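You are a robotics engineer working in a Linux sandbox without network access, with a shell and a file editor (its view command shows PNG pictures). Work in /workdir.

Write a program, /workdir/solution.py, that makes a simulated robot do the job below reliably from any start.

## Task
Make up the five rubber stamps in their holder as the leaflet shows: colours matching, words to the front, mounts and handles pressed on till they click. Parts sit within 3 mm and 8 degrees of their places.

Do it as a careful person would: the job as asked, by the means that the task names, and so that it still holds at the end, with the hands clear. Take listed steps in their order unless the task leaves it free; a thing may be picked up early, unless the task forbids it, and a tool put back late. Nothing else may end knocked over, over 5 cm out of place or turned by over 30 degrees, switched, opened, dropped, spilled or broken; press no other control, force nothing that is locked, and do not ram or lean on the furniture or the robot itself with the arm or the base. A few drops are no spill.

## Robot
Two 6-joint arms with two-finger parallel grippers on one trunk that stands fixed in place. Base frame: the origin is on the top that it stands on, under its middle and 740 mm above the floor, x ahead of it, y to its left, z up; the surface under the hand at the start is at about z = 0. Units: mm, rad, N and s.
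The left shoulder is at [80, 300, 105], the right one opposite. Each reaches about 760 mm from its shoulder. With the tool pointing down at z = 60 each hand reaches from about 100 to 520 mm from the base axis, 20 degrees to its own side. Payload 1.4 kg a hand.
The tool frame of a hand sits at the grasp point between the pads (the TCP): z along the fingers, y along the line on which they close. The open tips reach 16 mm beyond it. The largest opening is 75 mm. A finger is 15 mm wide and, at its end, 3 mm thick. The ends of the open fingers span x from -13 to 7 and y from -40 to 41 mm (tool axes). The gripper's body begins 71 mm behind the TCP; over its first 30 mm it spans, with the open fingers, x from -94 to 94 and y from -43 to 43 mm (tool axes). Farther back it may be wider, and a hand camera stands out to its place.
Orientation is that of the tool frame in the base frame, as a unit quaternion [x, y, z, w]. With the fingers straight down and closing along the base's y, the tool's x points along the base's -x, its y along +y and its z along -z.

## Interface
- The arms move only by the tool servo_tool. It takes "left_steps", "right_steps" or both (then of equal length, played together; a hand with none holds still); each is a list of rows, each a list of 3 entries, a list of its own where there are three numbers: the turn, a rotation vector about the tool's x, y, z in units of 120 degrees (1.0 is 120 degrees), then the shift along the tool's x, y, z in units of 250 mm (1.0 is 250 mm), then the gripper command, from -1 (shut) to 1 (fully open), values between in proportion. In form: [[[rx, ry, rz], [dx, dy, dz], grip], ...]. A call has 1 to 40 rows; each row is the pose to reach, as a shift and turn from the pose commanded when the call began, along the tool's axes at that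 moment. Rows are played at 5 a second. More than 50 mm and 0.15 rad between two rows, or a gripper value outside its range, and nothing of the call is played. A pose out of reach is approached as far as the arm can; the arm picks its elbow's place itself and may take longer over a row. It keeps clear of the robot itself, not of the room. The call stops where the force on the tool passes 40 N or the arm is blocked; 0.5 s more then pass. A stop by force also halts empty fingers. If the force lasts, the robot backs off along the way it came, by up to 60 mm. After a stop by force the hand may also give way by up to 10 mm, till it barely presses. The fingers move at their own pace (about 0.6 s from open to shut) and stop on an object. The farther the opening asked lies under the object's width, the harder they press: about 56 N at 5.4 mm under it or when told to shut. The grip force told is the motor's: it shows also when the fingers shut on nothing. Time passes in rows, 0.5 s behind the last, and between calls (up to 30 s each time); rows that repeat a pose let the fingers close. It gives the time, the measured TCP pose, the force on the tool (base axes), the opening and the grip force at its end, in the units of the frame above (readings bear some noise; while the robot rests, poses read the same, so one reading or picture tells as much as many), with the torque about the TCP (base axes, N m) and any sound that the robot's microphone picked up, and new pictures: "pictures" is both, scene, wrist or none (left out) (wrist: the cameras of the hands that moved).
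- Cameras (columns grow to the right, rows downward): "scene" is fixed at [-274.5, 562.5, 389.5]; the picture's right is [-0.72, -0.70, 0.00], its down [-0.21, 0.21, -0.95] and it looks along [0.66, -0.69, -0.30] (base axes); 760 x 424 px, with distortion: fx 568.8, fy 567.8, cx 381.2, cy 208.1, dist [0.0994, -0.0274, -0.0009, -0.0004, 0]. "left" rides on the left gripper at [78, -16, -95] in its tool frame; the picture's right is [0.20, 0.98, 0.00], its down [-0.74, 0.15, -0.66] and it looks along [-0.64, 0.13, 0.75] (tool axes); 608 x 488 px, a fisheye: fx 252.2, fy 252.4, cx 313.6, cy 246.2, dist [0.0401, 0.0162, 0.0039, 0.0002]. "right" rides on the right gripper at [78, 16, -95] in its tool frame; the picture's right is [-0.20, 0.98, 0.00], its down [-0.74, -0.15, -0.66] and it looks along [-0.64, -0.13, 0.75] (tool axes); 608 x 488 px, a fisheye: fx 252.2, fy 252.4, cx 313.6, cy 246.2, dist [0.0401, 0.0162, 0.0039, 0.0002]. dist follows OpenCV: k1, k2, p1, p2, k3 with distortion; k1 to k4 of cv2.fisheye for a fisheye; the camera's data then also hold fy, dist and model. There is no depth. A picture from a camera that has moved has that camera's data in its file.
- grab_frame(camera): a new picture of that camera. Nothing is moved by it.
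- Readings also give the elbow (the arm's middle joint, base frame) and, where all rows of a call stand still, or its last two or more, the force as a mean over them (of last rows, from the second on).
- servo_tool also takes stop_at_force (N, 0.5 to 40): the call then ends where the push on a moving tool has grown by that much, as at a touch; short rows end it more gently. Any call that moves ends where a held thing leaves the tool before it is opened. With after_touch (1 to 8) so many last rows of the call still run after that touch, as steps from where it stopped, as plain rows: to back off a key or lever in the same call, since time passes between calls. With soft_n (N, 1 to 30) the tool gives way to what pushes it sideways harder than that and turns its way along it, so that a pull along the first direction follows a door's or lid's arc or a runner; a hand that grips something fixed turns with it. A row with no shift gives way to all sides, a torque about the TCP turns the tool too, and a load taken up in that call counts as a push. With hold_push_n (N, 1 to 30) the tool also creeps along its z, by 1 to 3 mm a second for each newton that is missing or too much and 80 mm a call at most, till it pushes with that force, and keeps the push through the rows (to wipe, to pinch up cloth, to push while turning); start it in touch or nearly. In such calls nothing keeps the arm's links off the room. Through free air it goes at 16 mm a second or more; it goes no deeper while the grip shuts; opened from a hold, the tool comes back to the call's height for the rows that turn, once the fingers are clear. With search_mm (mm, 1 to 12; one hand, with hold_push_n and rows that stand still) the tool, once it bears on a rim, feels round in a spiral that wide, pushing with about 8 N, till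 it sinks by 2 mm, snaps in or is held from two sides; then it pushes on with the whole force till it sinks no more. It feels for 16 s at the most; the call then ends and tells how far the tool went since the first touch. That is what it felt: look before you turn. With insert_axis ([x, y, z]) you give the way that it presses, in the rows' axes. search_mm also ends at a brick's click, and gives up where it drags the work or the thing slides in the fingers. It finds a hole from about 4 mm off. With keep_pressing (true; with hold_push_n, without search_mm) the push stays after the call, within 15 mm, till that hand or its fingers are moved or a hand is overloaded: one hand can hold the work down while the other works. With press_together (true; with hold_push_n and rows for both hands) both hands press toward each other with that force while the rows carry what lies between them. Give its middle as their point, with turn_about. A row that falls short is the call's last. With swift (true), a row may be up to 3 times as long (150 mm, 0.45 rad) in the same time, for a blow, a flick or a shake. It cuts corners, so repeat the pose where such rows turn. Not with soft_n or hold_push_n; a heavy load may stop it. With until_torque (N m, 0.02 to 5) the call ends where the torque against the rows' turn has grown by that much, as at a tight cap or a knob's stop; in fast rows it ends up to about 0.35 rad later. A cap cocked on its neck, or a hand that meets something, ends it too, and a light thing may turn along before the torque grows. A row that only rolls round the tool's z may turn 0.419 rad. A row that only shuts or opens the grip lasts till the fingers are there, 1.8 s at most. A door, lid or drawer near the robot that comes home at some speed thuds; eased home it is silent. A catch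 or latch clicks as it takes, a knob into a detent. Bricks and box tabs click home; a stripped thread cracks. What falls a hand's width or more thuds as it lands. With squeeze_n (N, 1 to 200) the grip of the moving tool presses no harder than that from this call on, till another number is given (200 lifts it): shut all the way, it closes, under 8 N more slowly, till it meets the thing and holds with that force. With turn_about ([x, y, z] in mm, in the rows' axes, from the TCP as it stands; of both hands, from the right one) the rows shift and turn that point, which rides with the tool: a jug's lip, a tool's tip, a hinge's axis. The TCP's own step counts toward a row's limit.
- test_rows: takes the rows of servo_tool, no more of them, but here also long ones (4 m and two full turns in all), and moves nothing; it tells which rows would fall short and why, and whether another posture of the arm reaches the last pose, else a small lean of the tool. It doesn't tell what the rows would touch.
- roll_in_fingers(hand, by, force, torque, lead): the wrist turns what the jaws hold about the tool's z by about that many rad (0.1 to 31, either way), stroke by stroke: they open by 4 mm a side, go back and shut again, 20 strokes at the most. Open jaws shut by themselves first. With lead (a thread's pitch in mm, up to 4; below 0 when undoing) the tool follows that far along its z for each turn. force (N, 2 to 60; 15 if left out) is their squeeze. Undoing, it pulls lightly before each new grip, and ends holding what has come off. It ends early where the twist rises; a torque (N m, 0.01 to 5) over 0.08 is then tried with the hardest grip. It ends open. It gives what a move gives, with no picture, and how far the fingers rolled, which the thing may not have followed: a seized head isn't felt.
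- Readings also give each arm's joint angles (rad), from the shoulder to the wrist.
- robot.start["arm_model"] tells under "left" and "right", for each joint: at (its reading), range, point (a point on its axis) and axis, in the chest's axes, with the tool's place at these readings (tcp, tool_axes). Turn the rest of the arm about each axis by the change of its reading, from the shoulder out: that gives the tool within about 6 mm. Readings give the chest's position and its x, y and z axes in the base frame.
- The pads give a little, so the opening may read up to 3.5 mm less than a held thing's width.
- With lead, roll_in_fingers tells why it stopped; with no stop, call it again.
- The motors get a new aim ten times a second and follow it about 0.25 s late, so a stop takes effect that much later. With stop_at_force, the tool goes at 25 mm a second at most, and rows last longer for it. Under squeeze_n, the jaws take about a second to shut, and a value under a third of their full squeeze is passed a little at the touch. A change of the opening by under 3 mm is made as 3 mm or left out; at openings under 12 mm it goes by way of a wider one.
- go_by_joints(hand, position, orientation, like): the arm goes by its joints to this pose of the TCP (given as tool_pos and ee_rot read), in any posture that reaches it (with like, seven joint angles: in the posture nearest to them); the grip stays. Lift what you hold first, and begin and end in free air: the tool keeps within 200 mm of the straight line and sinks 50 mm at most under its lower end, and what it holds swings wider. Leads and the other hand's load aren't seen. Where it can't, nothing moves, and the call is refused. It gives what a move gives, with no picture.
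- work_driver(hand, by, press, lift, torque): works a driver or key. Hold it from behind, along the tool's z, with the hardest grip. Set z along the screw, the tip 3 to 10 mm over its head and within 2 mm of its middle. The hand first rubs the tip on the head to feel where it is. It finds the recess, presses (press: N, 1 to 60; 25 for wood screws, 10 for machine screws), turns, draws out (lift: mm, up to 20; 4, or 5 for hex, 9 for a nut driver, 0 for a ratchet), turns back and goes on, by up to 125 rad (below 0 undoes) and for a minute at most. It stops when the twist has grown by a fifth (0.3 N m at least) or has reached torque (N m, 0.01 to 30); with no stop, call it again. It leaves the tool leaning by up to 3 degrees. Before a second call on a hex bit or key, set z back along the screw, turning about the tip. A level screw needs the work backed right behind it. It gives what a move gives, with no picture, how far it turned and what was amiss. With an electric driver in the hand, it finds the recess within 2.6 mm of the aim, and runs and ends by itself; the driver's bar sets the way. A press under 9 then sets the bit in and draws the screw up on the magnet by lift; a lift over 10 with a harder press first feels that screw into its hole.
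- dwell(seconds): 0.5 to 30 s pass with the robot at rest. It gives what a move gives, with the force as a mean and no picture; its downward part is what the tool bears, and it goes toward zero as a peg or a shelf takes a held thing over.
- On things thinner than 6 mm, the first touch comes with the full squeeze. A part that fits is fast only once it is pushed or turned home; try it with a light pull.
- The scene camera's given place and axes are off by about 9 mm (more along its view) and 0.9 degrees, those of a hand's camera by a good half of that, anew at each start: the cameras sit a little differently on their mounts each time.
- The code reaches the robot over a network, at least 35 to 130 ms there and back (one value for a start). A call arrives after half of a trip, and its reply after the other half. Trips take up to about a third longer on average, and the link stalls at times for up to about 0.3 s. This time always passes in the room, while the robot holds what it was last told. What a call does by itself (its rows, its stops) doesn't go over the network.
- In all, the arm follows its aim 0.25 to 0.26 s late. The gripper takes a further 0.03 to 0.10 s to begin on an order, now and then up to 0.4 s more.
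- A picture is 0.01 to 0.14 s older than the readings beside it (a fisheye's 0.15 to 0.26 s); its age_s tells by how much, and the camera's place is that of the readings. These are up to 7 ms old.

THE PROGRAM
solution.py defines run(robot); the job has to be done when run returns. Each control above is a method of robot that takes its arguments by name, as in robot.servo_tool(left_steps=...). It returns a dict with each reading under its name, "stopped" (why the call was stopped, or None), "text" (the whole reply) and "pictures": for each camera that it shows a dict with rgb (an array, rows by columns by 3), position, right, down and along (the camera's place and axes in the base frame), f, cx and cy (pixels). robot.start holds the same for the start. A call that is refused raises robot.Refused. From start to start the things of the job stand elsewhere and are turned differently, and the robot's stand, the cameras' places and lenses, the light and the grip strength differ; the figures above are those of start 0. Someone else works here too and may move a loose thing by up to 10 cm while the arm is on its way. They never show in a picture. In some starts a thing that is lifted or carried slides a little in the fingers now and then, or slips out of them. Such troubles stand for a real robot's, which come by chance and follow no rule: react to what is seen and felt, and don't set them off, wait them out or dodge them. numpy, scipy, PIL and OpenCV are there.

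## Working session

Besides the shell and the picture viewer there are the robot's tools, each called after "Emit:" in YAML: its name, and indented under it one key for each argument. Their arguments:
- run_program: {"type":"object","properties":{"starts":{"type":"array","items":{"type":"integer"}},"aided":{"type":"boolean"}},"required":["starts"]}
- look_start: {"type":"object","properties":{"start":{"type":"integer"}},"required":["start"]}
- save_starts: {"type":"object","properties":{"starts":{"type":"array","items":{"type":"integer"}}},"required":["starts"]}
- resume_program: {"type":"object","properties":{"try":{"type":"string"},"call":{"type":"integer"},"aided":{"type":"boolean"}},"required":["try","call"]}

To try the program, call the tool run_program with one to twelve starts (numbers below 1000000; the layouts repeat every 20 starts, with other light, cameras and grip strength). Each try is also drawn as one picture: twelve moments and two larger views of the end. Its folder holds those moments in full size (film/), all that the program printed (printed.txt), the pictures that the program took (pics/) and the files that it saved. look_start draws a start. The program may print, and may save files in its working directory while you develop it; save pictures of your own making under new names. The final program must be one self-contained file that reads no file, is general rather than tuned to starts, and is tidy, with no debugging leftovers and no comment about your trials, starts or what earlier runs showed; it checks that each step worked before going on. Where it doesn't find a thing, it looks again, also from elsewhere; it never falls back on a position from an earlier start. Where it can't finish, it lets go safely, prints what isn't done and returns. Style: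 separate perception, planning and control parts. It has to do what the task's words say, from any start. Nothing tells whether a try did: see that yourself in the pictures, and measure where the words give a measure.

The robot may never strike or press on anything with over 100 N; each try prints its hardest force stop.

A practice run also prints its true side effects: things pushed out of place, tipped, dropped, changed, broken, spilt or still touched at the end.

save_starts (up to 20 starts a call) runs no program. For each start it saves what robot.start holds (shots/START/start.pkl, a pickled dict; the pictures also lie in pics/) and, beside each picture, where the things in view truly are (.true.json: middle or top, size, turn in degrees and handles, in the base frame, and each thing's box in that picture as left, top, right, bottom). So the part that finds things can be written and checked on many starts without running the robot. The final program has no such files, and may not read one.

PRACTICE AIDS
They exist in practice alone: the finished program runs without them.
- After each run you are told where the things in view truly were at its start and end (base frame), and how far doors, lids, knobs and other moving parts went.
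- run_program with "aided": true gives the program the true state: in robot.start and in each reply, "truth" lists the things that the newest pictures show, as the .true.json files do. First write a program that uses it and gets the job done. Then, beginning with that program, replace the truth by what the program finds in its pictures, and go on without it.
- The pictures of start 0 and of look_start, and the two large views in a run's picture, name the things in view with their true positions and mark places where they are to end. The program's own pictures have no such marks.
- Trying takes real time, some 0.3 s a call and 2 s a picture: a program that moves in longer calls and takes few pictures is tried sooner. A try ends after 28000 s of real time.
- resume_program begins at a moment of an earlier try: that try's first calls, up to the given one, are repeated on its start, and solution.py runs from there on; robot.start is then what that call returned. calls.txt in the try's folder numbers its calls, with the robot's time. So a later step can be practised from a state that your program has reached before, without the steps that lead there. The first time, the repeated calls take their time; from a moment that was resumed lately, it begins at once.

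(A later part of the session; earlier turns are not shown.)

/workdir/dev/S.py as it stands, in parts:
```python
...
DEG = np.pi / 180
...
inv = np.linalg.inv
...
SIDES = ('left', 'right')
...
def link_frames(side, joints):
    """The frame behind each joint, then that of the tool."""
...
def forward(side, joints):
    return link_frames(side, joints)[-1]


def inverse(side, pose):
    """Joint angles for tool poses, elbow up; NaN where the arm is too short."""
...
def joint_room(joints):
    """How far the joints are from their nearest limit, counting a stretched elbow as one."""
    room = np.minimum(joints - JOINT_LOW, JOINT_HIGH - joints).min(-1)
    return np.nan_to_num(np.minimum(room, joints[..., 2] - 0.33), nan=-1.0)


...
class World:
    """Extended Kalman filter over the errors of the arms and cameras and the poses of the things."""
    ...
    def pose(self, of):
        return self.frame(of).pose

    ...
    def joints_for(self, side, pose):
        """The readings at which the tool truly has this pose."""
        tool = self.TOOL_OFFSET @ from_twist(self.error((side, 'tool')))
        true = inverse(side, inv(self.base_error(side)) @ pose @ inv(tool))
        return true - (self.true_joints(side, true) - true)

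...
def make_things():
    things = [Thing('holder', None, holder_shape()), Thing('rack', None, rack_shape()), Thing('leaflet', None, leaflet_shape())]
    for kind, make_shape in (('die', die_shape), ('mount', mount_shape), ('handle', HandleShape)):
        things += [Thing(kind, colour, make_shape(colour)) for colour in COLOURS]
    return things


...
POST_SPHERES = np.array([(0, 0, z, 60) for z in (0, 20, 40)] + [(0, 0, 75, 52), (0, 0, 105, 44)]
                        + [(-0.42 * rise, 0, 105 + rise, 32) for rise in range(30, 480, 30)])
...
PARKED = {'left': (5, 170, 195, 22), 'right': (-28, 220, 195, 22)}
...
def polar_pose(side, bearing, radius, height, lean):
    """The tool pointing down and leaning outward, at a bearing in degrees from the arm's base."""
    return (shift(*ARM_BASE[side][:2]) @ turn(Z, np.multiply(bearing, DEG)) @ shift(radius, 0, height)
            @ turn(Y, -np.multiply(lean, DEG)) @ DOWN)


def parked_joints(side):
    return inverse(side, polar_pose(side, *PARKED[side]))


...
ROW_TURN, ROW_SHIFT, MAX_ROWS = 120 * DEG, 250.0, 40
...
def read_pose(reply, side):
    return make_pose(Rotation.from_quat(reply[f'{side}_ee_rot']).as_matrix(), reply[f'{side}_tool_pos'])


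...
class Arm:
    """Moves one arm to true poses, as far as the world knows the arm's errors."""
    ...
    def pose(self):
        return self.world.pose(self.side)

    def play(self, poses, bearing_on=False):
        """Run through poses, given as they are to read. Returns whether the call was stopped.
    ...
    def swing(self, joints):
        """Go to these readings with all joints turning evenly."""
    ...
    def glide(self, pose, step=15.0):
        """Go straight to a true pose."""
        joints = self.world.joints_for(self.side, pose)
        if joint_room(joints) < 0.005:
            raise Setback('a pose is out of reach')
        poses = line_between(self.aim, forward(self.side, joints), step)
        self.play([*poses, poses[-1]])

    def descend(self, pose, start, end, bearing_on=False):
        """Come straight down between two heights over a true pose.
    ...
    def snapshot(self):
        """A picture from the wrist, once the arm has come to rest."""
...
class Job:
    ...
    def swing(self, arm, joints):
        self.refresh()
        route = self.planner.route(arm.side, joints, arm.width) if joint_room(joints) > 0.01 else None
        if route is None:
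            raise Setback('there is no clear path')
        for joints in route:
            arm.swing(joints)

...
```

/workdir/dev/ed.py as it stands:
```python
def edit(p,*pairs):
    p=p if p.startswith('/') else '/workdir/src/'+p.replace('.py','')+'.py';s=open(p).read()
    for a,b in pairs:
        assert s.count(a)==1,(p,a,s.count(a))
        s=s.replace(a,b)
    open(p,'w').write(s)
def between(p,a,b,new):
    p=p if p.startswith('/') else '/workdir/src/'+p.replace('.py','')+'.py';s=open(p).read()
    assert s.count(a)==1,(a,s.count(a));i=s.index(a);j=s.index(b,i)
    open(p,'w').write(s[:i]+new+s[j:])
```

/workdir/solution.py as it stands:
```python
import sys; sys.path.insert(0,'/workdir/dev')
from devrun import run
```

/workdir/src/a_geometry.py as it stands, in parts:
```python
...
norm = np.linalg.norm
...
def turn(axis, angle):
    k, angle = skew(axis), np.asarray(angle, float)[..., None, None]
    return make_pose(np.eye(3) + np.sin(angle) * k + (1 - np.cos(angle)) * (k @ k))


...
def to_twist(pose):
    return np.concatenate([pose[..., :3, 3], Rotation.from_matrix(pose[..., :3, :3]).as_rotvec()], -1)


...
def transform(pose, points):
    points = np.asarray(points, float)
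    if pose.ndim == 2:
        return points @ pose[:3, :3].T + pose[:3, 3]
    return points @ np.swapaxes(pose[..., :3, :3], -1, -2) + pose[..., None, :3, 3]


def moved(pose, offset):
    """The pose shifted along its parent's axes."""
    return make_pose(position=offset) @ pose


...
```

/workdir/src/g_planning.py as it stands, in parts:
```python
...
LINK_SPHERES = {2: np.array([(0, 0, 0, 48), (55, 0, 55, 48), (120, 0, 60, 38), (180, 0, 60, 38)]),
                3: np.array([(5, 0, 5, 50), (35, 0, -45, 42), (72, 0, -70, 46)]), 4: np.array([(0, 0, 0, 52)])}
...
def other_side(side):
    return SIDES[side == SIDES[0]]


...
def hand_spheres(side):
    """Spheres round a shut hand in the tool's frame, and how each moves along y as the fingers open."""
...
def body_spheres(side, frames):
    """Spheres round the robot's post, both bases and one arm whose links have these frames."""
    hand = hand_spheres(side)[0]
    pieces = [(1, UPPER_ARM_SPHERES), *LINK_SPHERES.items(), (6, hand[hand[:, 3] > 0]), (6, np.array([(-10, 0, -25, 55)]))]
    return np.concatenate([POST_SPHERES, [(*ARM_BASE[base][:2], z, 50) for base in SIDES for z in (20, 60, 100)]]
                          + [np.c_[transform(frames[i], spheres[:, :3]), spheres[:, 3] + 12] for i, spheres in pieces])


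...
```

```bash
cd /workdir; awk '/== red die/{c++} c>=1' runs/019_start19/log.txt | head -30 | cut -c1-150;  awk '/== yellow die/{c++} c>=2' runs/019_start19/log.txt | head -48 | cut -c1-150; awk '/== red mount/{c++} c>=1' runs/019_start19/log.txt | head -12 | cut -c1-170
```

```text
== red die call 104 t 0 real 184
  look 22 r view<locate dr:42/42 R:43/43 L:23/35 dg:36/36 dy:54/58 my:27/29 hb:42/54 hr:22/25 hg:41/49 hy:26/43 hw:39/43
  look 23 r pick H:104/113 dr:42/42 R:93/95 L:14/14 dg:25/25 hb:54/54 hr:50/56 hg:12/12 hy:50/54
  grip right [337.   5.  21.] lean 0 w 32.0 hold [ 0.   0.  21.4] room 0.32
  look 24 r grip dr:42/42 H:103/111 R:82/82 L:19/19 hr:52/57 hy:55/60
  gripped 30.9 inhand [ 1.6  0.1  0.7  0.   0.1 -0. ]
  look 25 r check_hold<check_hold dr:29/29 H:102/103 R:80/80 L:10/24 db:40/40 dg:37/39 hb:54/56 hy:42/47 hw:46/54
    before [ 1.  -0.3 40.2  0.1  0.1  0.1] after [ 1.  -1.2 39.3  0.  -0.5  0. ] inhand [ 0.8 -0.1  0.1  0.1 -0.1  0.1] w 30.9
  look 26 r check_hold<check_hold dr:29/29 H:86/88 R:69/70 L:9/19 db:40/40 dg:40/40 hb:53/54 hy:36/36 hw:45/54
    before [-0.6  1.1  8.  -0.3  0.2  0.2] after [-0.5  0.9  7.7 -0.3 -0.1  0. ] inhand [ 0.9 -0.1 -0.1  0.1 -0.2  0.1] w 30.9
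      132 [ 1.1  0.2 -0.1 -0.1  0.1  0.2] F [ 0.1 -0.6  3.3] 
      133 [ 0.1 -0.1 -0.3  0.2 -0.  -0.2] F [-0.2  0.9  3.3] 
      134 [ 0.   0.1 -0.3  0.1 -0.   0. ] F [ 0.2 -0.6  2.2] 
      135 [-0.7 -1.1  3.3  0.1  0.1 -0.2] F [-1.   0.6  5.3] 
      136 [-1.   0.2 -0.2  0.2  0.1 -0.1] F [0.3 0.2 4.3] 
      137 [ 0.8  0.1  0.1 -0.2  0.1  0.1] F [-0.6  0.6  1.2] 
      138 [ 0.1  0.2 -0.1  0.1 -0.   0.1] F [0.3 0.4 3.2] 
  look 27 r check_hold<check_hold dr:28/29 H:86/88 R:69/69 L:9/19 db:40/40 dg:40/40 hb:53/54 hy:34/35 hw:45/54
    before [-0.3 -0.4  7.3  0.  -0.1 -0. ] after [-0.  -0.1  6.9 -0.3 -0.2 -0.4] inhand [ 0.9  0.1 -0.1 -0.1 -0.3 -0.2] w 30.9
      143 [ 0.5  0.5 -0.2 -0.5  0.1 -0.1] F [0.7 0.6 3.3] 
      144 [-0.1  0.1 -0.2 -0.2  0.1 -0.1] F [0.6 1.6 3.2] 
      145 [-0.1 -0.4 -0.2 -0.3  0.3 -0.3] F [0.2 0.  2.8] 
      146 [ 0.8 -0.  -0.1 -0.2  0.3 -0.3] F [ 0.3 -0.4  3.4] 
      147 [ 0.1  0.2 -0.1 -0.4  0.2 -0.1] F [0.4 0.5 2.5] 
      148 [-0.7  0.4  3.3 -0.3  0.2  0.1] F [-0.3 -0.3  3.9] 
      149 [ 0.2  0.3 -0.2 -0.5  0.4 -0.1] F [ 0.  -0.4  3.1] 
      150 [-0.2 -0.7 -0.1 -0.2  0.3  0.1] F [-0.2  0.1  2. ] 
      151 [-0.3  0.6 -0.  -0.5  0.4 -0.1] F [0.4 0.  2.6] 
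      152 [ 0.7 -0.8 -0.2 -0.2  0.1  0. ] F [0.2 0.4 2.5] 
  seated [ 0.7 -0.8 -0.2 -0.2  0.1  0. ]
== yellow die call 219 t 440 real 295
  look 39 r pick dy:38/39 R:27/31 L:9/28 dw:27/27 hr:36/54 hy:28/30
  grip right [186. 112.  22.] lean 7 w 36.0 hold [-1.3  0.  22.2] room 0.34
  look 40 r grip dy:47/48 R:26/27 L:8/22 dw:30/32 hr:46/56
  gripped 34.8 inhand [ 0.4 -0.   2.6 -0.  -0.1 -0. ]
  look 41 r check_hold<check_hold dy:27/27 H:63/67 R:60/60 L:5/18 dg:29/34 hr:51/56 hy:50/54 hw:24/41
    before [-4.2 -1.9 40.4 -0.2  0.2 -0.1] after [-1.7 -0.6 41.5 -0.3 -0.   0.1] inhand [ 1.   0.4  3.6 -0.1 -0.4 -0. ] w 34.8
  look 42 r check_hold<check_hold dy:27/27 H:50/57 R:56/56 dg:34/34 hr:43/54 hy:47/52
    before [ 0.1  0.3  8.4  0.3  0.  -0. ] after [ 0.1  0.6  8.1  0.5 -0.1 -0.1] inhand [ 1.   0.2  3.4 -0.1 -0.4  0. ] w 34.8
      242 [ 1.2  0.4  2.9 -0.3 -0.2 -0.1] F [-0.2 -0.8  6.5] 
      243 [-0.  -0.9  2.6 -0.3 -0.2 -0.2] F [0.6 0.8 6.7] 
      244 [-0.1 -0.   3.  -0.4 -0.1 -0.1] F [0.  0.6 5.1] 
      245 [ 1.   0.3  3.  -0.2 -0.2  0.2] F [0.  0.1 5.4] 
      246 [-0.2  0.3  2.7 -0.4  0.   0.1] F [0.2 0.8 6.9] 
      247 [-0.9  0.   2.8 -0.   0.  -0.2] F [-0.6 -0.2  6.5] 
      248 [-0.1  0.1  3.  -0.3 -0.2  0. ] F [ 0.  -1.8  6.6] 
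  look 43 r check_hold<check_hold dy:27/27 H:55/57 R:56/56 dg:34/34 hr:44/54 hy:45/52
    before [-0.1  0.1  8.  -0.2  0.1 -0.1] after [ 0.1  0.6  8.1  0.2 -0.3  0. ] inhand [ 1.1  0.   3.1  0.1 -0.6  0.3] w 34.8
      253 [ 2.5  1.2  4.3 -0.2 -0.2  0.1] F [-0.4 -0.5  7.2] 
      254 [ 0.4 -0.1  2.8 -0.1 -0.2  0.1] F [-0.4 -0.6  5.2] 
      255 [-0.  -0.3  2.6  0.  -0.1  0. ] F [-0.6  1.1  5.8] 
      256 [ 0.1 -0.3  2.7 -0.3 -0.3  0.1] F [-0.5  0.9  5.3] 
      257 [-0.4 -0.2  2.8 -0.3 -0.4  0.1] F [-0.3  0.4  5.2] 
      258 [-0.2 -0.5  2.8 -0.4 -0.3 -0.1] F [0.3 0.5 5.9] 
      259 [-0.5 -0.5  2.8 -0.5 -0.3  0.1] F [0.2 0.9 6.3] 
      260 [-0.5  1.1  4.1  0.1 -0.2 -0.1] F [-0.4 -0.1  7. ] 
      261 [ 0.6  1.1  4.1 -0.1 -0.1 -0.1] F [-0.2  0.9  6.6] 
      262 [ 0.9 -0.1  2.9 -0.1 -0.   0.1] F [-1.  -0.4  6.1] 
  look 44 r check_hold<check_hold dy:27/27 H:57/62 R:57/57 dg:34/34 hr:44/54 hy:49/52
    before [-0.1 -0.6  8.1 -0.2 -0.1 -0.2] after [ 0.7  0.4  8.2 -0.2 -0.1 -0.4] inhand [ 1.2  0.1  3.  -0.1 -0.5  0. ] w 34.8
      267 [ 1.   1.7  4.2 -0.3 -0.1 -0.4] F [0.5 1.7 9.6] 
      268 [ 0.1  0.   2.6 -0.1 -0.1  0.1] F [0.4 0.9 6. ] 
      269 [-0.6 -0.3  2.7 -0.3 -0.  -0.1] F [-0.6  0.4  6.5] 
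      270 [-0.3  1.5  4.   0.  -0.1  0.1] F [-0.1 -0.3  8. ] 
      271 [ 0.4 -0.2  2.5  0.1 -0.2  0. ] F [-1.2 -1.3  5.8] 
      272 [ 0.5 -1.   2.8  0.1 -0.2  0.1] F [0.2 0.3 6.6] 
      273 [ 1.8  1.7  4.2 -0.   0.1 -0. ] F [-0.2  0.2  7.2] 
      274 [-1.2  1.2  4.   0.  -0.  -0.1] F [0.4 0.7 7.1] 
      275 [ 2.   0.3  4.1 -0.1 -0.1 -0. ] F [0.3 0.4 7.6] 
      276 [-0.1 -1.3  2.7  0.1 -0.2 -0.1] F [-0.3 -0.6  5.9] 
      277 [-0.7 -1.4  2.7 -0.2 -0.4 -0. ] F [-0.1 -0.2  6.8] 
      278 [-1.9 -0.1  4.  -0.   0.1 -0.3] F [-1.2 -0.4  6.5] 
      279 [ 0.5 -0.1  2.4 -0.2 -0.  -0. ] F [0.1 0.8 6.6] 
  seated [ 0.5 -0.1  2.4 -0.2 -0.  -0. ]
  let_go holder [ 146.8 -117.1   18.4] clicks 0
  look 45 r check_seated H:93/96 dy:39/39 R:61/61 L:5/19 dg:25/34 hr:48/56 hy:51/54 hw:28/41
  check True [-0.3  0.3 -0.   0.  -0.3 -0. ]
== white die call 285 t 0 real 374
== red mount call 433 t 0 real 481
  look 69 r view<locate mr:72/78 my:28/31 mw:58/63
  look 70 r pick mr:72/78 mw:50/56
  grip right [ 594. -311.   23.] lean 30 w 32.0 hold [-5.5 -0.  22.8] room 0.51
  look 71 r grip mr:65/78 mw:45/56
  !! SETBACK red mount the fingers did not get round it
== red mount call 450 t 896 real 491
  look 72 r view<locate mr:71/78 my:34/37 mw:56/65
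  look 73 r pick mr:71/78 mw:55/56
  grip right [ 595. -311.   23.] lean 30 w 32.0 hold [-5.5 -0.  22.8] room 0.51
  look 74 r grip mr:70/78 mw:46/56
  !! SETBACK red mount the fingers did not get round it
```

```bash
cd /workdir
cat > dev/exp6.py <<'E'
from common import *
def run(robot):
    w=World(make_things(),{s:inverse(s,read_pose(robot.start,s)) for s in SIDES});arms={s:Arm(robot,s,w) for s in SIDES}
    for s,a in arms.items():
        a.swing(inverse(s,polar_pose(s,a.joints[0]/DEG,PARKED[s][1]+20,140,20)));a.swing(parked_joints(s))
    def test(s,poses):
        a=arms[s];rows=[[(t[3:]/ROW_TURN).tolist(),(t[:3]/ROW_SHIFT).tolist(),1.] for t in to_twist(inv(a.aim)@np.array(poses))]
        r=robot.test_rows(**{s+'_steps':rows});print(list(r.keys()));print(r['text'][:1500]);print()
    s='left'
    test(s,[polar_pose(s,b,170,100,0) for b in range(0,-145,-10)])
    test(s,[polar_pose(s,0,r,40,0) for r in list(range(200,40,-10))+list(range(40,200,20))])
    test(s,[polar_pose(s,b,250,100,0) for b in range(0,-145,-10)])
    # descents
    a=arms['right']
    for b,r,l in ((0,250,0),(-20,400,10),(-30,530,30),(70,420,7)):
        P=polar_pose('right',b,r,110,l);a.swing(inverse('right',moved(P,Z*30)));J=lambda:inverse('right',a.reading)
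        def rep(tag,T): print(tag,(a.pose()[:3,3]-T[:3,3]).round(1),((a.joints-w.joints_for('right',T))/DEG).round(2))
        for k in range(2):
            a.glide(moved(P,Z*18));rep('glide',moved(P,Z*18))
            a.descend(P,16,12);rep('d1',moved(P,Z*12));a.snapshot();rep('snap',moved(P,Z*12))
            a.descend(P,16,0,True);rep('d2',P)
            a.play([a.aim]*3,True);rep('wait',P)
            a.descend(P,16,0,True);rep('d3',P)
        a.glide(moved(P,Z*60))
        a.swing(parked_joints('right'))
E
printf "import sys; sys.path.insert(0,'/workdir/dev')\nfrom exp6 import run\n" > solution.py
```

```text
(no output)
```

Emit:
run_program:
  starts: [19]

```text
start 19: the program crashed; ended at 115 s after 56 calls; force stops 0; side effects: none; picture: runs/020_start19/film.png
truly, at the start (base frame, mm): stamp holder middle [211.0, -170.0, 10.0], turned 141.0 degrees; blue stamp die middle [158.0, 143.0, 8.0], turned 14.0 degrees; red stamp die middle [339.0, 3.0, 8.0], turned -56.0 degrees; green stamp die middle [428.0, -60.0, 8.0], turned -130.0 degrees; yellow stamp die middle [240.0, 166.0, 8.0], turned 30.0 degrees; white stamp die middle [88.0, 72.0, 8.0], turned -90.0 degrees; received stamp mount middle [608.0, -154.0, 9.0], turned -153.0 degrees; blue stamp handle middle [359.0, -115.0, 35.0], turned -40.0 degrees; urgent stamp mount middle [601.0, -314.0, 9.0], turned -27.0 degrees; red stamp handle middle [216.0, 4.0, 35.0], turned -40.0 degrees; copy stamp mount middle [366.0, -343.0, 9.0], turned 86.0 degrees; green stamp handle middle [523.0, -118.0, 11.0], turned 24.0 degrees; paid stamp mount middle [507.0, -240.0, 9.0], turned -33.0 degrees; void stamp mount middle [513.0, -355.0, 9.0], turned 179.0 degrees; white stamp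 handle middle [311.0, -75.0, 35.0], turned -40.0 degrees; handle block middle [311.0, -75.0, 8.0], turned -40.0 degrees
truly, at the end (base frame, mm): stamp holder middle [211.0, -170.0, 10.0], turned 141.0 degrees; blue stamp die middle [158.0, 143.0, 8.0], turned 14.0 degrees; red stamp die middle [339.0, 3.0, 8.0], turned -56.0 degrees; green stamp die middle [428.0, -60.0, 8.0], turned -130.0 degrees; yellow stamp die middle [240.0, 166.0, 8.0], turned 30.0 degrees; white stamp die middle [88.0, 72.0, 8.0], turned -90.0 degrees; received stamp mount middle [608.0, -154.0, 9.0], turned -153.0 degrees; blue stamp handle middle [359.0, -115.0, 35.0], turned -40.0 degrees; urgent stamp mount middle [601.0, -314.0, 9.0], turned -27.0 degrees; red stamp handle middle [216.0, 4.0, 35.0], turned -40.0 degrees; copy stamp mount middle [366.0, -343.0, 9.0], turned 86.0 degrees; green stamp handle middle [523.0, -118.0, 11.0], turned 24.0 degrees; paid stamp mount middle [507.0, -240.0, 9.0], turned -33.0 degrees; void stamp mount middle [513.0, -355.0, 9.0], turned 179.0 degrees; white stamp handle middle [311.0, -75.0, 35.0], turned -40.0 degrees; leaflet middle [503.0, 107.0, 133.0], turned -45.0 degrees
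22 -0.28  0.15 -0.   -0.16]
snap [ 0.4 -0.8  1.9] [-0.16 -0.24 -0.23  0.13 -0.   -0.16]
d2 [-0.4  0.2 -1. ] [ 0.02  0.14  0.11 -0.03 -0.    0.14]
wait [-0.4  0.2 -1. ] [ 0.02  0.14  0.11 -0.03 -0.    0.14]
d3 [-0.3  0.1 -1. ] [ 0.05  0.16  0.09 -0.02  0.11  0.28]
glide [-1.5 -0.1 -4.9] [-0.01  0.22  0.98 -0.62  0.11  0.34]
d1 [ 1.3 -0.7  3.8] [-0.2   0.05 -0.96  0.68 -0.23 -0.66]
snap [ 1.3 -0.7  3.8] [-0.2   0.05 -0.96  0.68 -0.23 -0.66]
d2 [-0.5  0.7 -1. ] [ 0.23 -0.09  0.32 -0.23  0.23  0.46]
wait [-0.5  0.7 -1. ] [ 0.23 -0.09  0.32 -0.23  0.23  0.46]
d3 [ 0.2  1.1 -0.6] [ 0.34  0.06  0.08 -0.13  0.23  0.34]
glide [ 2.7 -0.9  0.3] [-0.04  0.54 -0.89  0.12 -0.2  -0.25]
d1 [ 1.6 -0.8 -1.8] [ 0.02  0.75 -0.73  0.28  0.17  0.12]
snap [ 1.6 -0.8 -1.9] [ 0.02  0.75 -0.7   0.25  0.17  0.12]
d2 [0.6 0.4 0.8] [ 0.18  0.19 -0.47  0.33  0.25  0.05]
wait [0.6 0.4 0.8] [ 0.18  0.19 -0.47  0.33  0.25  0.05]
d3 [-0.4  0.5 -0.1] [ 0.02 -0.01  0.05  0.07 -0.13 -0.2 ]
glide [-0.6  0.5 -1.2] [ 0.01 -0.11  0.45 -0.23 -0.13 -0.21]
d1 [1.  0.1 1.4] [ 0.07  0.26 -0.71  0.42  0.14  0.4 ]
snap [1.  0.1 1.4] [ 0.07  0.26 -0.71  0.42  0.14  0.4 ]
d2 [-0.1 -0.1 -0.9] [ 0.04 -0.07  0.32 -0.29  0.08 -0.19]
wait [-0.2 -0.1 -0.9] [ 0.03 -0.09  0.35 -0.3   0.08 -0.2 ]
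d3 [-0.5 -0.   0.3] [ 0.01 -0.15  0.17 -0.06  0.1   0.01]
glide [ 4.2 -2.4 -2.3] [-0.06  0.51 -0.13 -1.08 -0.16  0.16]
d1 [ 0.  -0.2 -3.6] [-0.02  0.37  0.06 -0.05 -0.01  0.06]
snap [ 0.  -0.1 -3.6] [-0.01  0.35  0.1  -0.06 -0.    0.07]
d2 [ 1.  -0.   1.8] [ 0.12  0.16 -0.64  0.3   0.22 -0.05]
wait [1.  0.1 1.8] [ 0.13  0.14 -0.6   0.29  0.22 -0.04]
d3 [0.3 0.8 2.1] [ 0.09 -0.12 -0.24  0.23 -0.04 -0.12]
glide [-0.5  1.3  2. ] [ 0.13 -0.47  0.41 -0.08  0.12 -0.02]
d1 [ 0.7 -0.2  0.1] [-0.01  0.3  -0.55  0.26 -0.05  0.26]
snap [ 0.7 -0.2  0.1] [-0.01  0.3  -0.55  0.26 -0.05  0.26]
d2 [ 0.7 -0.5  0.3] [ 0.01  0.1  -0.19 -0.06  0.03 -0.22]
wait [ 0.7 -0.5  0.2] [ 0.01  0.1  -0.16 -0.09  0.03 -0.22]
d3 [ 0.4 -0.2 -0.5] [ 0.04  0.12 -0.08 -0.05  0.06 -0.24]
Traceback (most recent call last):
  File "/workdir/dev/exp6.py", line 24, in run
    a.glide(moved(P,Z*60))
    ~~~~~~~^^^^^^^^^^^^^^^
  File "/workdir/dev/S.py", line 1776, in glide
    raise Setback('a pose is out of reach')
S.Setback: a pose is out of reach
```

```bash
cd /workdir; head -32 runs/020_start19/printed.txt | cut -c1-1500
```

```text
['stopped', 'text', 'left hand would fall short', 'pictures']
left hand would fall short: row 12, 13, 14, 15 (row 12: the arm would meet the robot's body; short by 16.0 mm and 0.105 rad; another posture of the arm reaches the last pose)

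['stopped', 'text', 'left hand would fall short', 'pictures']
left hand would fall short: row 6, 7, 8, 9, 10, 11, 12, 13, 14, 15, 16, 17, 18, 19, 20, 21, 22 (row 6: the arm would meet the robot's body; short by 6.0 mm and 0.0 rad; another posture of the arm reaches the last pose)

['stopped', 'text', 'left hand would fall short', 'pictures']
left hand would fall short: row 11, 12, 13, 14, 15 (row 11: the arm would meet the robot's body; short by 44.0 mm and 0.175 rad; another posture of the arm reaches the last pose)

glide [ 1.7  0.7 -0. ] [ 0.1   0.27 -0.31 -0.07  0.    0.33]
d1 [ 0.5 -0.8  2. ] [-0.16 -0.22 -0.28  0.15 -0.   -0.16]
snap [ 0.4 -0.8  1.9] [-0.16 -0.24 -0.23  0.13 -0.   -0.16]
d2 [-0.4  0.2 -1. ] [ 0.02  0.14  0.11 -0.03 -0.    0.14]
wait [-0.4  0.2 -1. ] [ 0.02  0.14  0.11 -0.03 -0.    0.14]
d3 [-0.3  0.1 -1. ] [ 0.05  0.16  0.09 -0.02  0.11  0.28]
glide [-1.5 -0.1 -4.9] [-0.01  0.22  0.98 -0.62  0.11  0.34]
d1 [ 1.3 -0.7  3.8] [-0.2   0.05 -0.96  0.68 -0.23 -0.66]
snap [ 1.3 -0.7  3.8] [-0.2   0.05 -0.96  0.68 -0.23 -0.66]
d2 [-0.5  0.7 -1. ] [ 0.23 -0.09  0.32 -0.23  0.23  0.46]
wait [-0.5  0.7 -1. ] [ 0.23 -0.09  0.32 -0.23  0.23  0.46]
d3 [ 0.2  1.1 -0.6] [ 0.34  0.06  0.08 -0.13  0.23  0.34]
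glide [ 2.7 -0.9  0.3] [-0.04  0.54 -0.89  0.12 -0.2  -0.25]
d1 [ 1.6 -0.8 -1.8] [ 0.02  0.75 -0.73  0.28  0.17  0.12]
snap [ 1.6 -0.8 -1.9] [ 0.02  0.75 -0.7   0.25  0.17  0.12]
d2 [0.6 0.4 0.8] [ 0.18  0.19 -0.47  0.33  0.25  0.05]
wait [0.6 0.4 0.8] [ 0.18  0.19 -0.47  0.33  0.25  0.05]
d3 [-0.4  0.5 -0.1] [ 0.02 -0.01  0.05  0.07 -0.13 -0.2 ]
glide [-0.6  0.5 -1.2] [ 0.01 -0.11  0.45 -0.23 -0.13 -0.21]
d1 [1.  0.1 1.4] [ 0.07  0.26 -0.71  0.42  0.14  0.4 ]
snap [1.  0.1 1.4] [ 0.07  0.26 -0.71  0.42  0.14  0.4 ]
d2 [-0.1 -0.1 -0.9] [ 0.04 -0.07  0.32 -0.29  0.08 -0.19]
wait [-0.2 -0.1 -0.9] [ 0.03 -0.09  0.35 -0.3   0.08 -0.2 ]
```

```bash
cd /workdir; cat > dev/exp7.py <<'E'
from common import *
def selfgap(side,J,opening=75):
    hand,opens=hand_spheres(side);hand=hand.copy();hand[:,1]+=opens*opening
    fr=link_frames(side,J);o=other_side(side);body=body_spheres(o,link_frames(o,parked_joints(o)))
    pts=np.concatenate([transform(fr[6],hand[:,:3])]+[transform(fr[i],s[:,:3]) for i,s in LINK_SPHERES.items()],1)
    rad=np.concatenate([hand[:,3]]+[s[:,3] for s in LINK_SPHERES.values()])
    return ((cdist(pts.reshape(-1,3),body[:,:3])-body[:,3]).min(1).reshape(pts.shape[:2])-rad).min(1)
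def sample_J(side,rng,n):
    b=rng.uniform(-140,60,n)*(1 if side=='left' else -1);r=rng.uniform(40,420,n);h=rng.uniform(15,220,n)*rng.uniform(.3,1,n)+10
    P=polar_pose(side,b,r,h,0*b)@turn(Y,rng.normal(0,22,n)*DEG)@turn(X,rng.normal(0,16,n)*DEG)@turn(Z,rng.uniform(-115,115,n)*DEG)
    J=inverse(side,P);return J[joint_room(J)>.05]
def run(robot):
    start=int(os.getcwd().split('start')[-1]);rng=np.random.default_rng(start)
    w=World(make_things(),{s:inverse(s,read_pose(robot.start,s)) for s in SIDES});arms={s:Arm(robot,s,w) for s in SIDES}
    for s,a in arms.items():
        a.swing(inverse(s,polar_pose(s,a.joints[0]/DEG,PARKED[s][1]+20,140,20)));a.swing(parked_joints(s));a.swing(parked_joints(s))
    # test_rows are relative to the commanded pose; make it the measured one's known twin
    out=[]
    for s,a in arms.items():
        J=sample_J(s,rng,9000);g=selfgap(s,J);free=J[g>55];bad=J[(g<-12)&(g>-45)];n=0
        for T in bad:
            d=norm((free-T)*(1,1,1,.4,.4,.2),axis=1);W=free[rng.choice(np.argsort(d)[:25])]
            lead=np.linspace(a.joints,W,9)[1:]
            if selfgap(s,lead).min()<40: continue
            fine=np.linspace(W,T,200);gg=selfgap(s,fine);k=np.argmax(gg<48);path=np.r_[lead,np.linspace(W,fine[k],3)[1:],np.linspace(fine[k],T,30)]
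            rows=[[(t[3:]/ROW_TURN).tolist(),(t[:3]/ROW_SHIFT).tolist(),1.] for t in to_twist(inv(a.aim)@forward(s,path))]
            try: r=robot.test_rows(**{s+'_steps':rows})
            except robot.Refused as e: print(e);continue
            out.append((s,path,r['text'],arms[other_side(s)].joints));n+=1
            if n==300: break
    pickle.dump(out,open('probe.pkl','wb'));print(len(out))
E
printf "import sys; sys.path.insert(0,'/workdir/dev')\nfrom exp7 import run\n" > solution.py; sed -n '/^def polar_pose/,/^def park/p' src/g_planning.py | head -5; sed -n '/^def shift/,/^def /p' src/a_geometry.py
```

```text
def polar_pose(side, bearing, radius, height, lean):
    """The tool pointing down and leaning outward, at a bearing in degrees from the arm's base."""
    return (shift(*ARM_BASE[side][:2]) @ turn(Z, np.multiply(bearing, DEG)) @ shift(radius, 0, height)
            @ turn(Y, -np.multiply(lean, DEG)) @ DOWN)

def shift(x=0.0, y=0.0, z=0.0):
    return make_pose(position=np.stack(np.broadcast_arrays(x, y, z), -1))


def turn(axis, angle):
```

Emit:
run_program:
  starts: [19,8]

```text
start 19: the program ran to its end; ended at 102 s after 606 calls; force stops 0; side effects: none; picture: runs/021_start19/film.png
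truly, at the start (base frame, mm): stamp holder middle [211.0, -170.0, 10.0], turned 141.0 degrees; blue stamp die middle [158.0, 143.0, 8.0], turned 14.0 degrees; red stamp die middle [339.0, 3.0, 8.0], turned -56.0 degrees; green stamp die middle [428.0, -60.0, 8.0], turned -130.0 degrees; yellow stamp die middle [240.0, 166.0, 8.0], turned 30.0 degrees; white stamp die middle [88.0, 72.0, 8.0], turned -90.0 degrees; received stamp mount middle [608.0, -154.0, 9.0], turned -153.0 degrees; blue stamp handle middle [359.0, -115.0, 35.0], turned -40.0 degrees; urgent stamp mount middle [601.0, -314.0, 9.0], turned -27.0 degrees; red stamp handle middle [216.0, 4.0, 35.0], turned -40.0 degrees; copy stamp mount middle [366.0, -343.0, 9.0], turned 86.0 degrees; green stamp handle middle [523.0, -118.0, 11.0], turned 24.0 degrees; paid stamp mount middle [507.0, -240.0, 9.0], turned -33.0 degrees; void stamp mount middle [513.0, -355.0, 9.0], turned 179.0 degrees; white stamp handle middle [311.0, -75.0, 35.0], turned -40.0 degrees; handle block middle [311.0, -75.0, 8.0], turned -40.0 degrees
truly, at the end (base frame, mm): stamp holder middle [211.0, -170.0, 10.0], turned 141.0 degrees; blue stamp die middle [158.0, 143.0, 8.0], turned 14.0 degrees; red stamp die middle [339.0, 3.0, 8.0], turned -56.0 degrees; green stamp die middle [428.0, -60.0, 8.0], turned -130.0 degrees; yellow stamp die middle [240.0, 166.0, 8.0], turned 30.0 degrees; white stamp die middle [88.0, 72.0, 8.0], turned -90.0 degrees; received stamp mount middle [608.0, -154.0, 9.0], turned -153.0 degrees; blue stamp handle middle [359.0, -115.0, 35.0], turned -40.0 degrees; urgent stamp mount middle [601.0, -314.0, 9.0], turned -27.0 degrees; red stamp handle middle [216.0, 4.0, 35.0], turned -40.0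 degrees; copy stamp mount middle [366.0, -343.0, 9.0], turned 86.0 degrees; green stamp handle middle [523.0, -118.0, 11.0], turned 24.0 degrees; paid stamp mount middle [507.0, -240.0, 9.0], turned -33.0 degrees; void stamp mount middle [513.0, -355.0, 9.0], turned 179.0 degrees; white stamp handle middle [311.0, -75.0, 35.0], turned -40.0 degrees; leaflet middle [503.0, 107.0, 133.0], turned -45.0 degrees
600

start 8: the program ran to its end; ended at 57 s after 606 calls; force stops 0; side effects: none; picture: runs/021_start8/film.png
truly, at the start (base frame, mm): stamp holder middle [313.0, -199.0, 10.0], turned -90.0 degrees; blue stamp die middle [198.0, -47.0, 8.0], turned 48.0 degrees; red stamp die middle [476.0, 103.0, 8.0], turned -69.0 degrees; green stamp die middle [189.0, -210.0, 8.0], turned 125.0 degrees; yellow stamp die middle [273.0, 101.0, 8.0], turned 129.0 degrees; white stamp die middle [426.0, 213.0, 8.0], turned 116.0 degrees; received stamp mount middle [529.0, -459.0, 9.0], turned -125.0 degrees; blue stamp handle middle [409.0, -340.0, 35.0], turned -95.0 degrees; urgent stamp mount middle [401.0, -573.0, 9.0], turned -82.0 degrees; red stamp handle middle [426.0, -155.0, 35.0], turned -95.0 degrees; copy stamp mount middle [244.0, -513.0, 9.0], turned -69.0 degrees; green stamp handle middle [403.0, -402.0, 35.0], turned -95.0 degrees; paid stamp mount middle [441.0, -475.0, 9.0], turned -56.0 degrees; yellow stamp handle middle [421.0, -217.0, 35.0], turned -95.0 degrees; void stamp mount middle [307.0, -551.0, 9.0], turned -84.0 degrees; white stamp handle middle [415.0, -278.0, 35.0], turned -95.0 degrees
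truly, at the end (base frame, mm): stamp holder middle [313.0, -199.0, 10.0], turned -90.0 degrees; blue stamp die middle [198.0, -47.0, 8.0], turned 48.0 degrees; red stamp die middle [476.0, 103.0, 8.0], turned -69.0 degrees; green stamp die middle [189.0, -210.0, 8.0], turned 125.0 degrees; yellow stamp die middle [273.0, 101.0, 8.0], turned 129.0 degrees; white stamp die middle [426.0, 213.0, 8.0], turned 116.0 degrees; received stamp mount middle [529.0, -459.0, 9.0], turned -125.0 degrees; blue stamp handle middle [409.0, -340.0, 35.0], turned -95.0 degrees; urgent stamp mount middle [401.0, -573.0, 9.0], turned -82.0 degrees; red stamp handle middle [426.0, -155.0, 35.0], turned -95.0 degrees; copy stamp mount middle [244.0, -513.0, 9.0], turned -69.0 degrees; green stamp handle middle [403.0, -402.0, 35.0], turned -95.0 degrees; paid stamp mount middle [441.0, -475.0, 9.0], turned -56.0 degrees; yellow stamp handle middle [421.0, -217.0, 35.0], turned -95.0 degrees; void stamp mount middle [307.0, -551.0, 9.0], turned -84.0 degrees; white stamp handle middle [415.0, -278.0, 35.0], turned -95.0 degrees
600
```

```bash
cd /workdir/dev; cat > t42.py <<'E'
from common import *
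from exp7 import selfgap
import collections
def load():
    D=[];c=collections.Counter()
    for f in glob.glob('/workdir/runs/02[1-9]_start*/probe.pkl'):
        for s,path,text,oj in pickle.load(open(f,'rb')):
            m=re.search(r'\(row (\d+): ([^;)]*)',text)
            c[m[2] if m else text[:40]]+=1
            if not m: D.append((s,path,None));continue
            if 'meet' in m[2]: D.append((s,path,int(m[1])-1))
    return D,c
if __name__=='__main__':
    D,c=load();print(c)
    R=collections.defaultdict(list)
    for s,path,k in D:
        J=path[[k if k is not None else -1]]
        hand,opens=hand_spheres(s);hand=hand.copy();hand[:,1]+=opens*75
        fr=link_frames(s,J);o=other_side(s);body=body_spheres(o,link_frames(o,parked_joints(o)))
        pts=np.concatenate([transform(fr[6],hand[:,:3])]+[transform(fr[i],x[:,:3]) for i,x in LINK_SPHERES.items()],1)[0]
        rad=np.concatenate([hand[:,3]]+[x[:,3] for x in LINK_SPHERES.values()])
        G=cdist(pts,body[:,:3])-body[:,3]-rad[:,None];i,j=np.unravel_index(G.argmin(),G.shape)
        a='finger' if i<72 else 'body%d'%((i-72)//3) if i<84 else 'cam%d'%(i-84) if i<88 else 'link%d'%(i-88)
        b='postlow' if j<5 else 'pole' if j<len(POST_SPHERES) else 'base' if j<len(POST_SPHERES)+6 else 'other'
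        R[a,b,'none' if k is None else 'lead' if k<10 else ''].append(G.min())
    for k,v in sorted(R.items()): print(k,len(v),np.percentile(v,[0,10,50,90,100]).round())
E
OMP_NUM_THREADS=1 python t42.py
```

```text
Counter({"the arm would meet the robot's body": 1065, 'joint 6 at its end (1 is at the shoulder': 51, 'every row is in reach': 45, 'joint 4 at its end (1 is at the shoulder': 36, 'joint 4, 6 at its end (1 is at the shoulder': 3})
('body0', 'pole', '') 38 [-14. -10.   2.  13.  20.]
('body0', 'postlow', '') 36 [-28. -17.  -1.   8.  37.]
('body0', 'postlow', 'none') 1 [-13. -13. -13. -13. -13.]
('body1', 'base', '') 1 [26. 26. 26. 26. 26.]
('body1', 'base', 'lead') 1 [64. 64. 64. 64. 64.]
('body1', 'postlow', '') 1 [-7. -7. -7. -7. -7.]
('body3', 'postlow', '') 1 [-28. -28. -28. -28. -28.]
('cam0', 'base', '') 289 [-24. -11.  -1.  15.  45.]
('cam0', 'base', 'lead') 1 [48. 48. 48. 48. 48.]
('cam0', 'base', 'none') 1 [-13. -13. -13. -13. -13.]
('cam0', 'pole', '') 40 [-36. -32. -28. -23. -16.]
('cam0', 'pole', 'none') 7 [-27. -23. -17. -14. -14.]
('cam0', 'postlow', '') 19 [-44. -42. -36. -19.  41.]
('cam0', 'postlow', 'none') 11 [-30. -30. -27. -15. -14.]
('cam1', 'base', '') 1 [11. 11. 11. 11. 11.]
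('cam1', 'pole', '') 18 [-38. -38. -31. -27.  -8.]
('cam1', 'pole', 'none') 2 [-34. -33. -31. -28. -27.]
('cam1', 'postlow', '') 3 [-44. -44. -43. -30. -27.]
('cam2', 'base', '') 1 [-2. -2. -2. -2. -2.]
('cam2', 'pole', '') 1 [-29. -29. -29. -29. -29.]
('finger', 'base', '') 336 [-8.  8. 14. 27. 45.]
('finger', 'base', 'lead') 2 [48. 48. 48. 48. 48.]
('finger', 'pole', '') 10 [-22. -19. -16.  -6.  14.]
('finger', 'postlow', '') 196 [-35. -25. -14.  -6.  19.]
('finger', 'postlow', 'none') 6 [-22. -21. -17. -13. -13.]
('link2', 'pole', '') 3 [-18. -18. -18. -12. -10.]
('link4', 'pole', 'none') 1 [-25. -25. -25. -25. -25.]
('link6', 'other', '') 6 [-37. -35. -28.  -6.  -3.]
('link6', 'other', 'none') 2 [-27. -27. -23. -20. -19.]
('link6', 'pole', '') 43 [-34. -32. -15.   9.  39.]
('link6', 'pole', 'none') 13 [-35. -27. -19. -12. -12.]
('link6', 'postlow', '') 8 [-14. -14.  -5.  26.  33.]
('link6', 'postlow', 'lead') 1 [53. 53. 53. 53. 53.]
('link6', 'postlow', 'none') 1 [-34. -34. -34. -34. -34.]
('link7', 'base', '') 2 [-2.  1. 11. 21. 23.]
('link7', 'pole', '') 6 [-36. -31. -20. -10.  -7.]
('link7', 'postlow', '') 1 [-17. -17. -17. -17. -17.]
```

```bash
cd /workdir; python - <<'E'
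import sys; sys.path.insert(0,'/workdir/dev')
from ed import *
edit('/workdir/dev/exp7.py',("J=sample_J(s,rng,9000);g=selfgap(s,J);free=J[g>55];bad=J[(g<-12)&(g>-45)];n=0",
"J=sample_J(s,rng,60000);g=np.concatenate([selfgap(s,j) for j in np.array_split(J,40)]);free=J[g>72];bad=J[(g<-25)&(g>-60)];n=0;near=norm(forward(s,bad)[:,:2,3]-ARM_BASE[s][:2],axis=1)<190;bad=bad[~near|(rng.random(len(bad))<.45)]"),
("rng.choice(np.argsort(d)[:25])","rng.choice(np.argsort(d)[:150])"),
("min()<40: continue","min()<52: continue"),("gg<48","gg<55"),("np.linspace(a.joints,W,9)[1:]","np.linspace(a.joints,W,7)[1:]"),("np.linspace(fine[k],T,30)","np.linspace(fine[k],T,32)"),("n==300","n==1100"))
E
cat > /tmp/x.txt <<'E'
E
```

```text
(no output)
```

Emit:
run_program:
  starts: [1,0]

```text
start 1: the program ran to its end; ended at 150 s after 2206 calls; force stops 0; side effects: none; picture: runs/022_start1/film.png
truly, at the start (base frame, mm): stamp holder middle [278.0, -125.0, 10.0], turned -44.0 degrees; blue stamp die middle [71.0, 161.0, 8.0], turned 164.0 degrees; red stamp die middle [153.0, -158.0, 8.0], turned 45.0 degrees; green stamp die middle [360.0, 64.0, 8.0], turned 122.0 degrees; yellow stamp die middle [185.0, 75.0, 8.0], turned 139.0 degrees; white stamp die middle [291.0, 213.0, 8.0], turned 5.0 degrees; received stamp mount middle [587.0, -197.0, 9.0], turned -53.0 degrees; blue stamp handle middle [406.0, -77.0, 35.0], turned -46.0 degrees; urgent stamp mount middle [657.0, -321.0, 9.0], turned -63.0 degrees; red stamp handle middle [277.0, 57.0, 35.0], turned -46.0 degrees; copy stamp mount middle [479.0, -391.0, 9.0], turned -16.0 degrees; green stamp handle middle [449.0, -121.0, 35.0], turned -46.0 degrees; paid stamp mount middle [475.0, -253.0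, 9.0], turned -111.0 degrees; yellow stamp handle middle [320.0, 12.0, 35.0], turned -46.0 degrees; void stamp mount middle [532.0, -500.0, 9.0], turned -29.0 degrees; white stamp handle middle [363.0, -32.0, 35.0], turned -46.0 degrees
truly, at the end (base frame, mm): stamp holder middle [278.0, -125.0, 10.0], turned -44.0 degrees; blue stamp die middle [71.0, 161.0, 8.0], turned 164.0 degrees; red stamp die middle [153.0, -158.0, 8.0], turned 45.0 degrees; green stamp die middle [360.0, 64.0, 8.0], turned 122.0 degrees; yellow stamp die middle [185.0, 75.0, 8.0], turned 139.0 degrees; white stamp die middle [291.0, 213.0, 8.0], turned 5.0 degrees; received stamp mount middle [587.0, -197.0, 9.0], turned -53.0 degrees; blue stamp handle middle [406.0, -77.0, 35.0], turned -46.0 degrees; urgent stamp mount middle [657.0, -321.0, 9.0], turned -63.0 degrees; red stamp handle middle [277.0, 57.0, 35.0], turned -46.0 degrees; copy stamp mount middle [479.0, -391.0, 9.0], turned -16.0 degrees; green stamp handle middle [449.0, -121.0, 35.0], turned -46.0 degrees; paid stamp mount middle [475.0, -253.0, 9.0], turned -111.0 degrees; yellow stamp handle middle [320.0, 12.0, 35.0], turned -46.0 degrees; void stamp mount middle [532.0, -500.0, 9.0], turned -29.0 degrees; white stamp handle middle [363.0, -32.0, 35.0], turned -46.0 degrees
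2200

start 0: the program ran to its end; ended at 145 s after 2206 calls; force stops 0; side effects: none; picture: runs/022_start0/film.png
truly, at the start (base frame, mm): stamp holder middle [271.0, -198.0, 10.0], turned -79.0 degrees; blue stamp die middle [309.0, 81.0, 8.0], turned -158.0 degrees; red stamp die middle [294.0, 266.0, 8.0], turned -77.0 degrees; green stamp die middle [417.0, 156.0, 8.0], turned 70.0 degrees; yellow stamp die middle [530.0, 87.0, 8.0], turned 134.0 degrees; white stamp die middle [166.0, 36.0, 8.0], turned 140.0 degrees; received stamp mount middle [480.0, -498.0, 9.0], turned -151.0 degrees; blue stamp handle middle [434.0, -303.0, 35.0], turned -98.0 degrees; urgent stamp mount middle [452.0, -612.0, 9.0], turned -113.0 degrees; red stamp handle middle [458.0, -19.0, 11.0], turned 113.0 degrees; copy stamp mount middle [334.0, -483.0, 9.0], turned 118.0 degrees; green stamp handle middle [425.0, -364.0, 35.0], turned -98.0 degrees; paid stamp mount middle [396.0, -439.0, 9.0], turned -102.0 degrees; yellow stamp handle middle [450.0, -180.0, 35.0], turned -98.0 degrees; void stamp mount middle [216.0, -471.0, 9.0], turned -68.0 degrees; white stamp handle middle [442.0, -241.0, 35.0], turned -98.0 degrees
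truly, at the end (base frame, mm): stamp holder middle [271.0, -198.0, 10.0], turned -79.0 degrees; blue stamp die middle [309.0, 81.0, 8.0], turned -158.0 degrees; red stamp die middle [294.0, 266.0, 8.0], turned -77.0 degrees; green stamp die middle [417.0, 156.0, 8.0], turned 70.0 degrees; yellow stamp die middle [530.0, 87.0, 8.0], turned 134.0 degrees; white stamp die middle [166.0, 36.0, 8.0], turned 140.0 degrees; received stamp mount middle [480.0, -498.0, 9.0], turned -151.0 degrees; blue stamp handle middle [434.0, -303.0, 35.0], turned -98.0 degrees; urgent stamp mount middle [452.0, -612.0, 9.0], turned -113.0 degrees; red stamp handle middle [458.0, -19.0, 11.0], turned 113.0 degrees; copy stamp mount middle [334.0, -483.0, 9.0], turned 118.0 degrees; green stamp handle middle [425.0, -364.0, 35.0], turned -98.0 degrees; paid stamp mount middle [396.0, -439.0, 9.0], turned -102.0 degrees; yellow stamp handle middle [450.0, -180.0, 35.0], turned -98.0 degrees; void stamp mount middle [216.0, -471.0, 9.0], turned -68.0 degrees; white stamp handle middle [442.0, -241.0, 35.0], turned -98.0 degrees
2200
```

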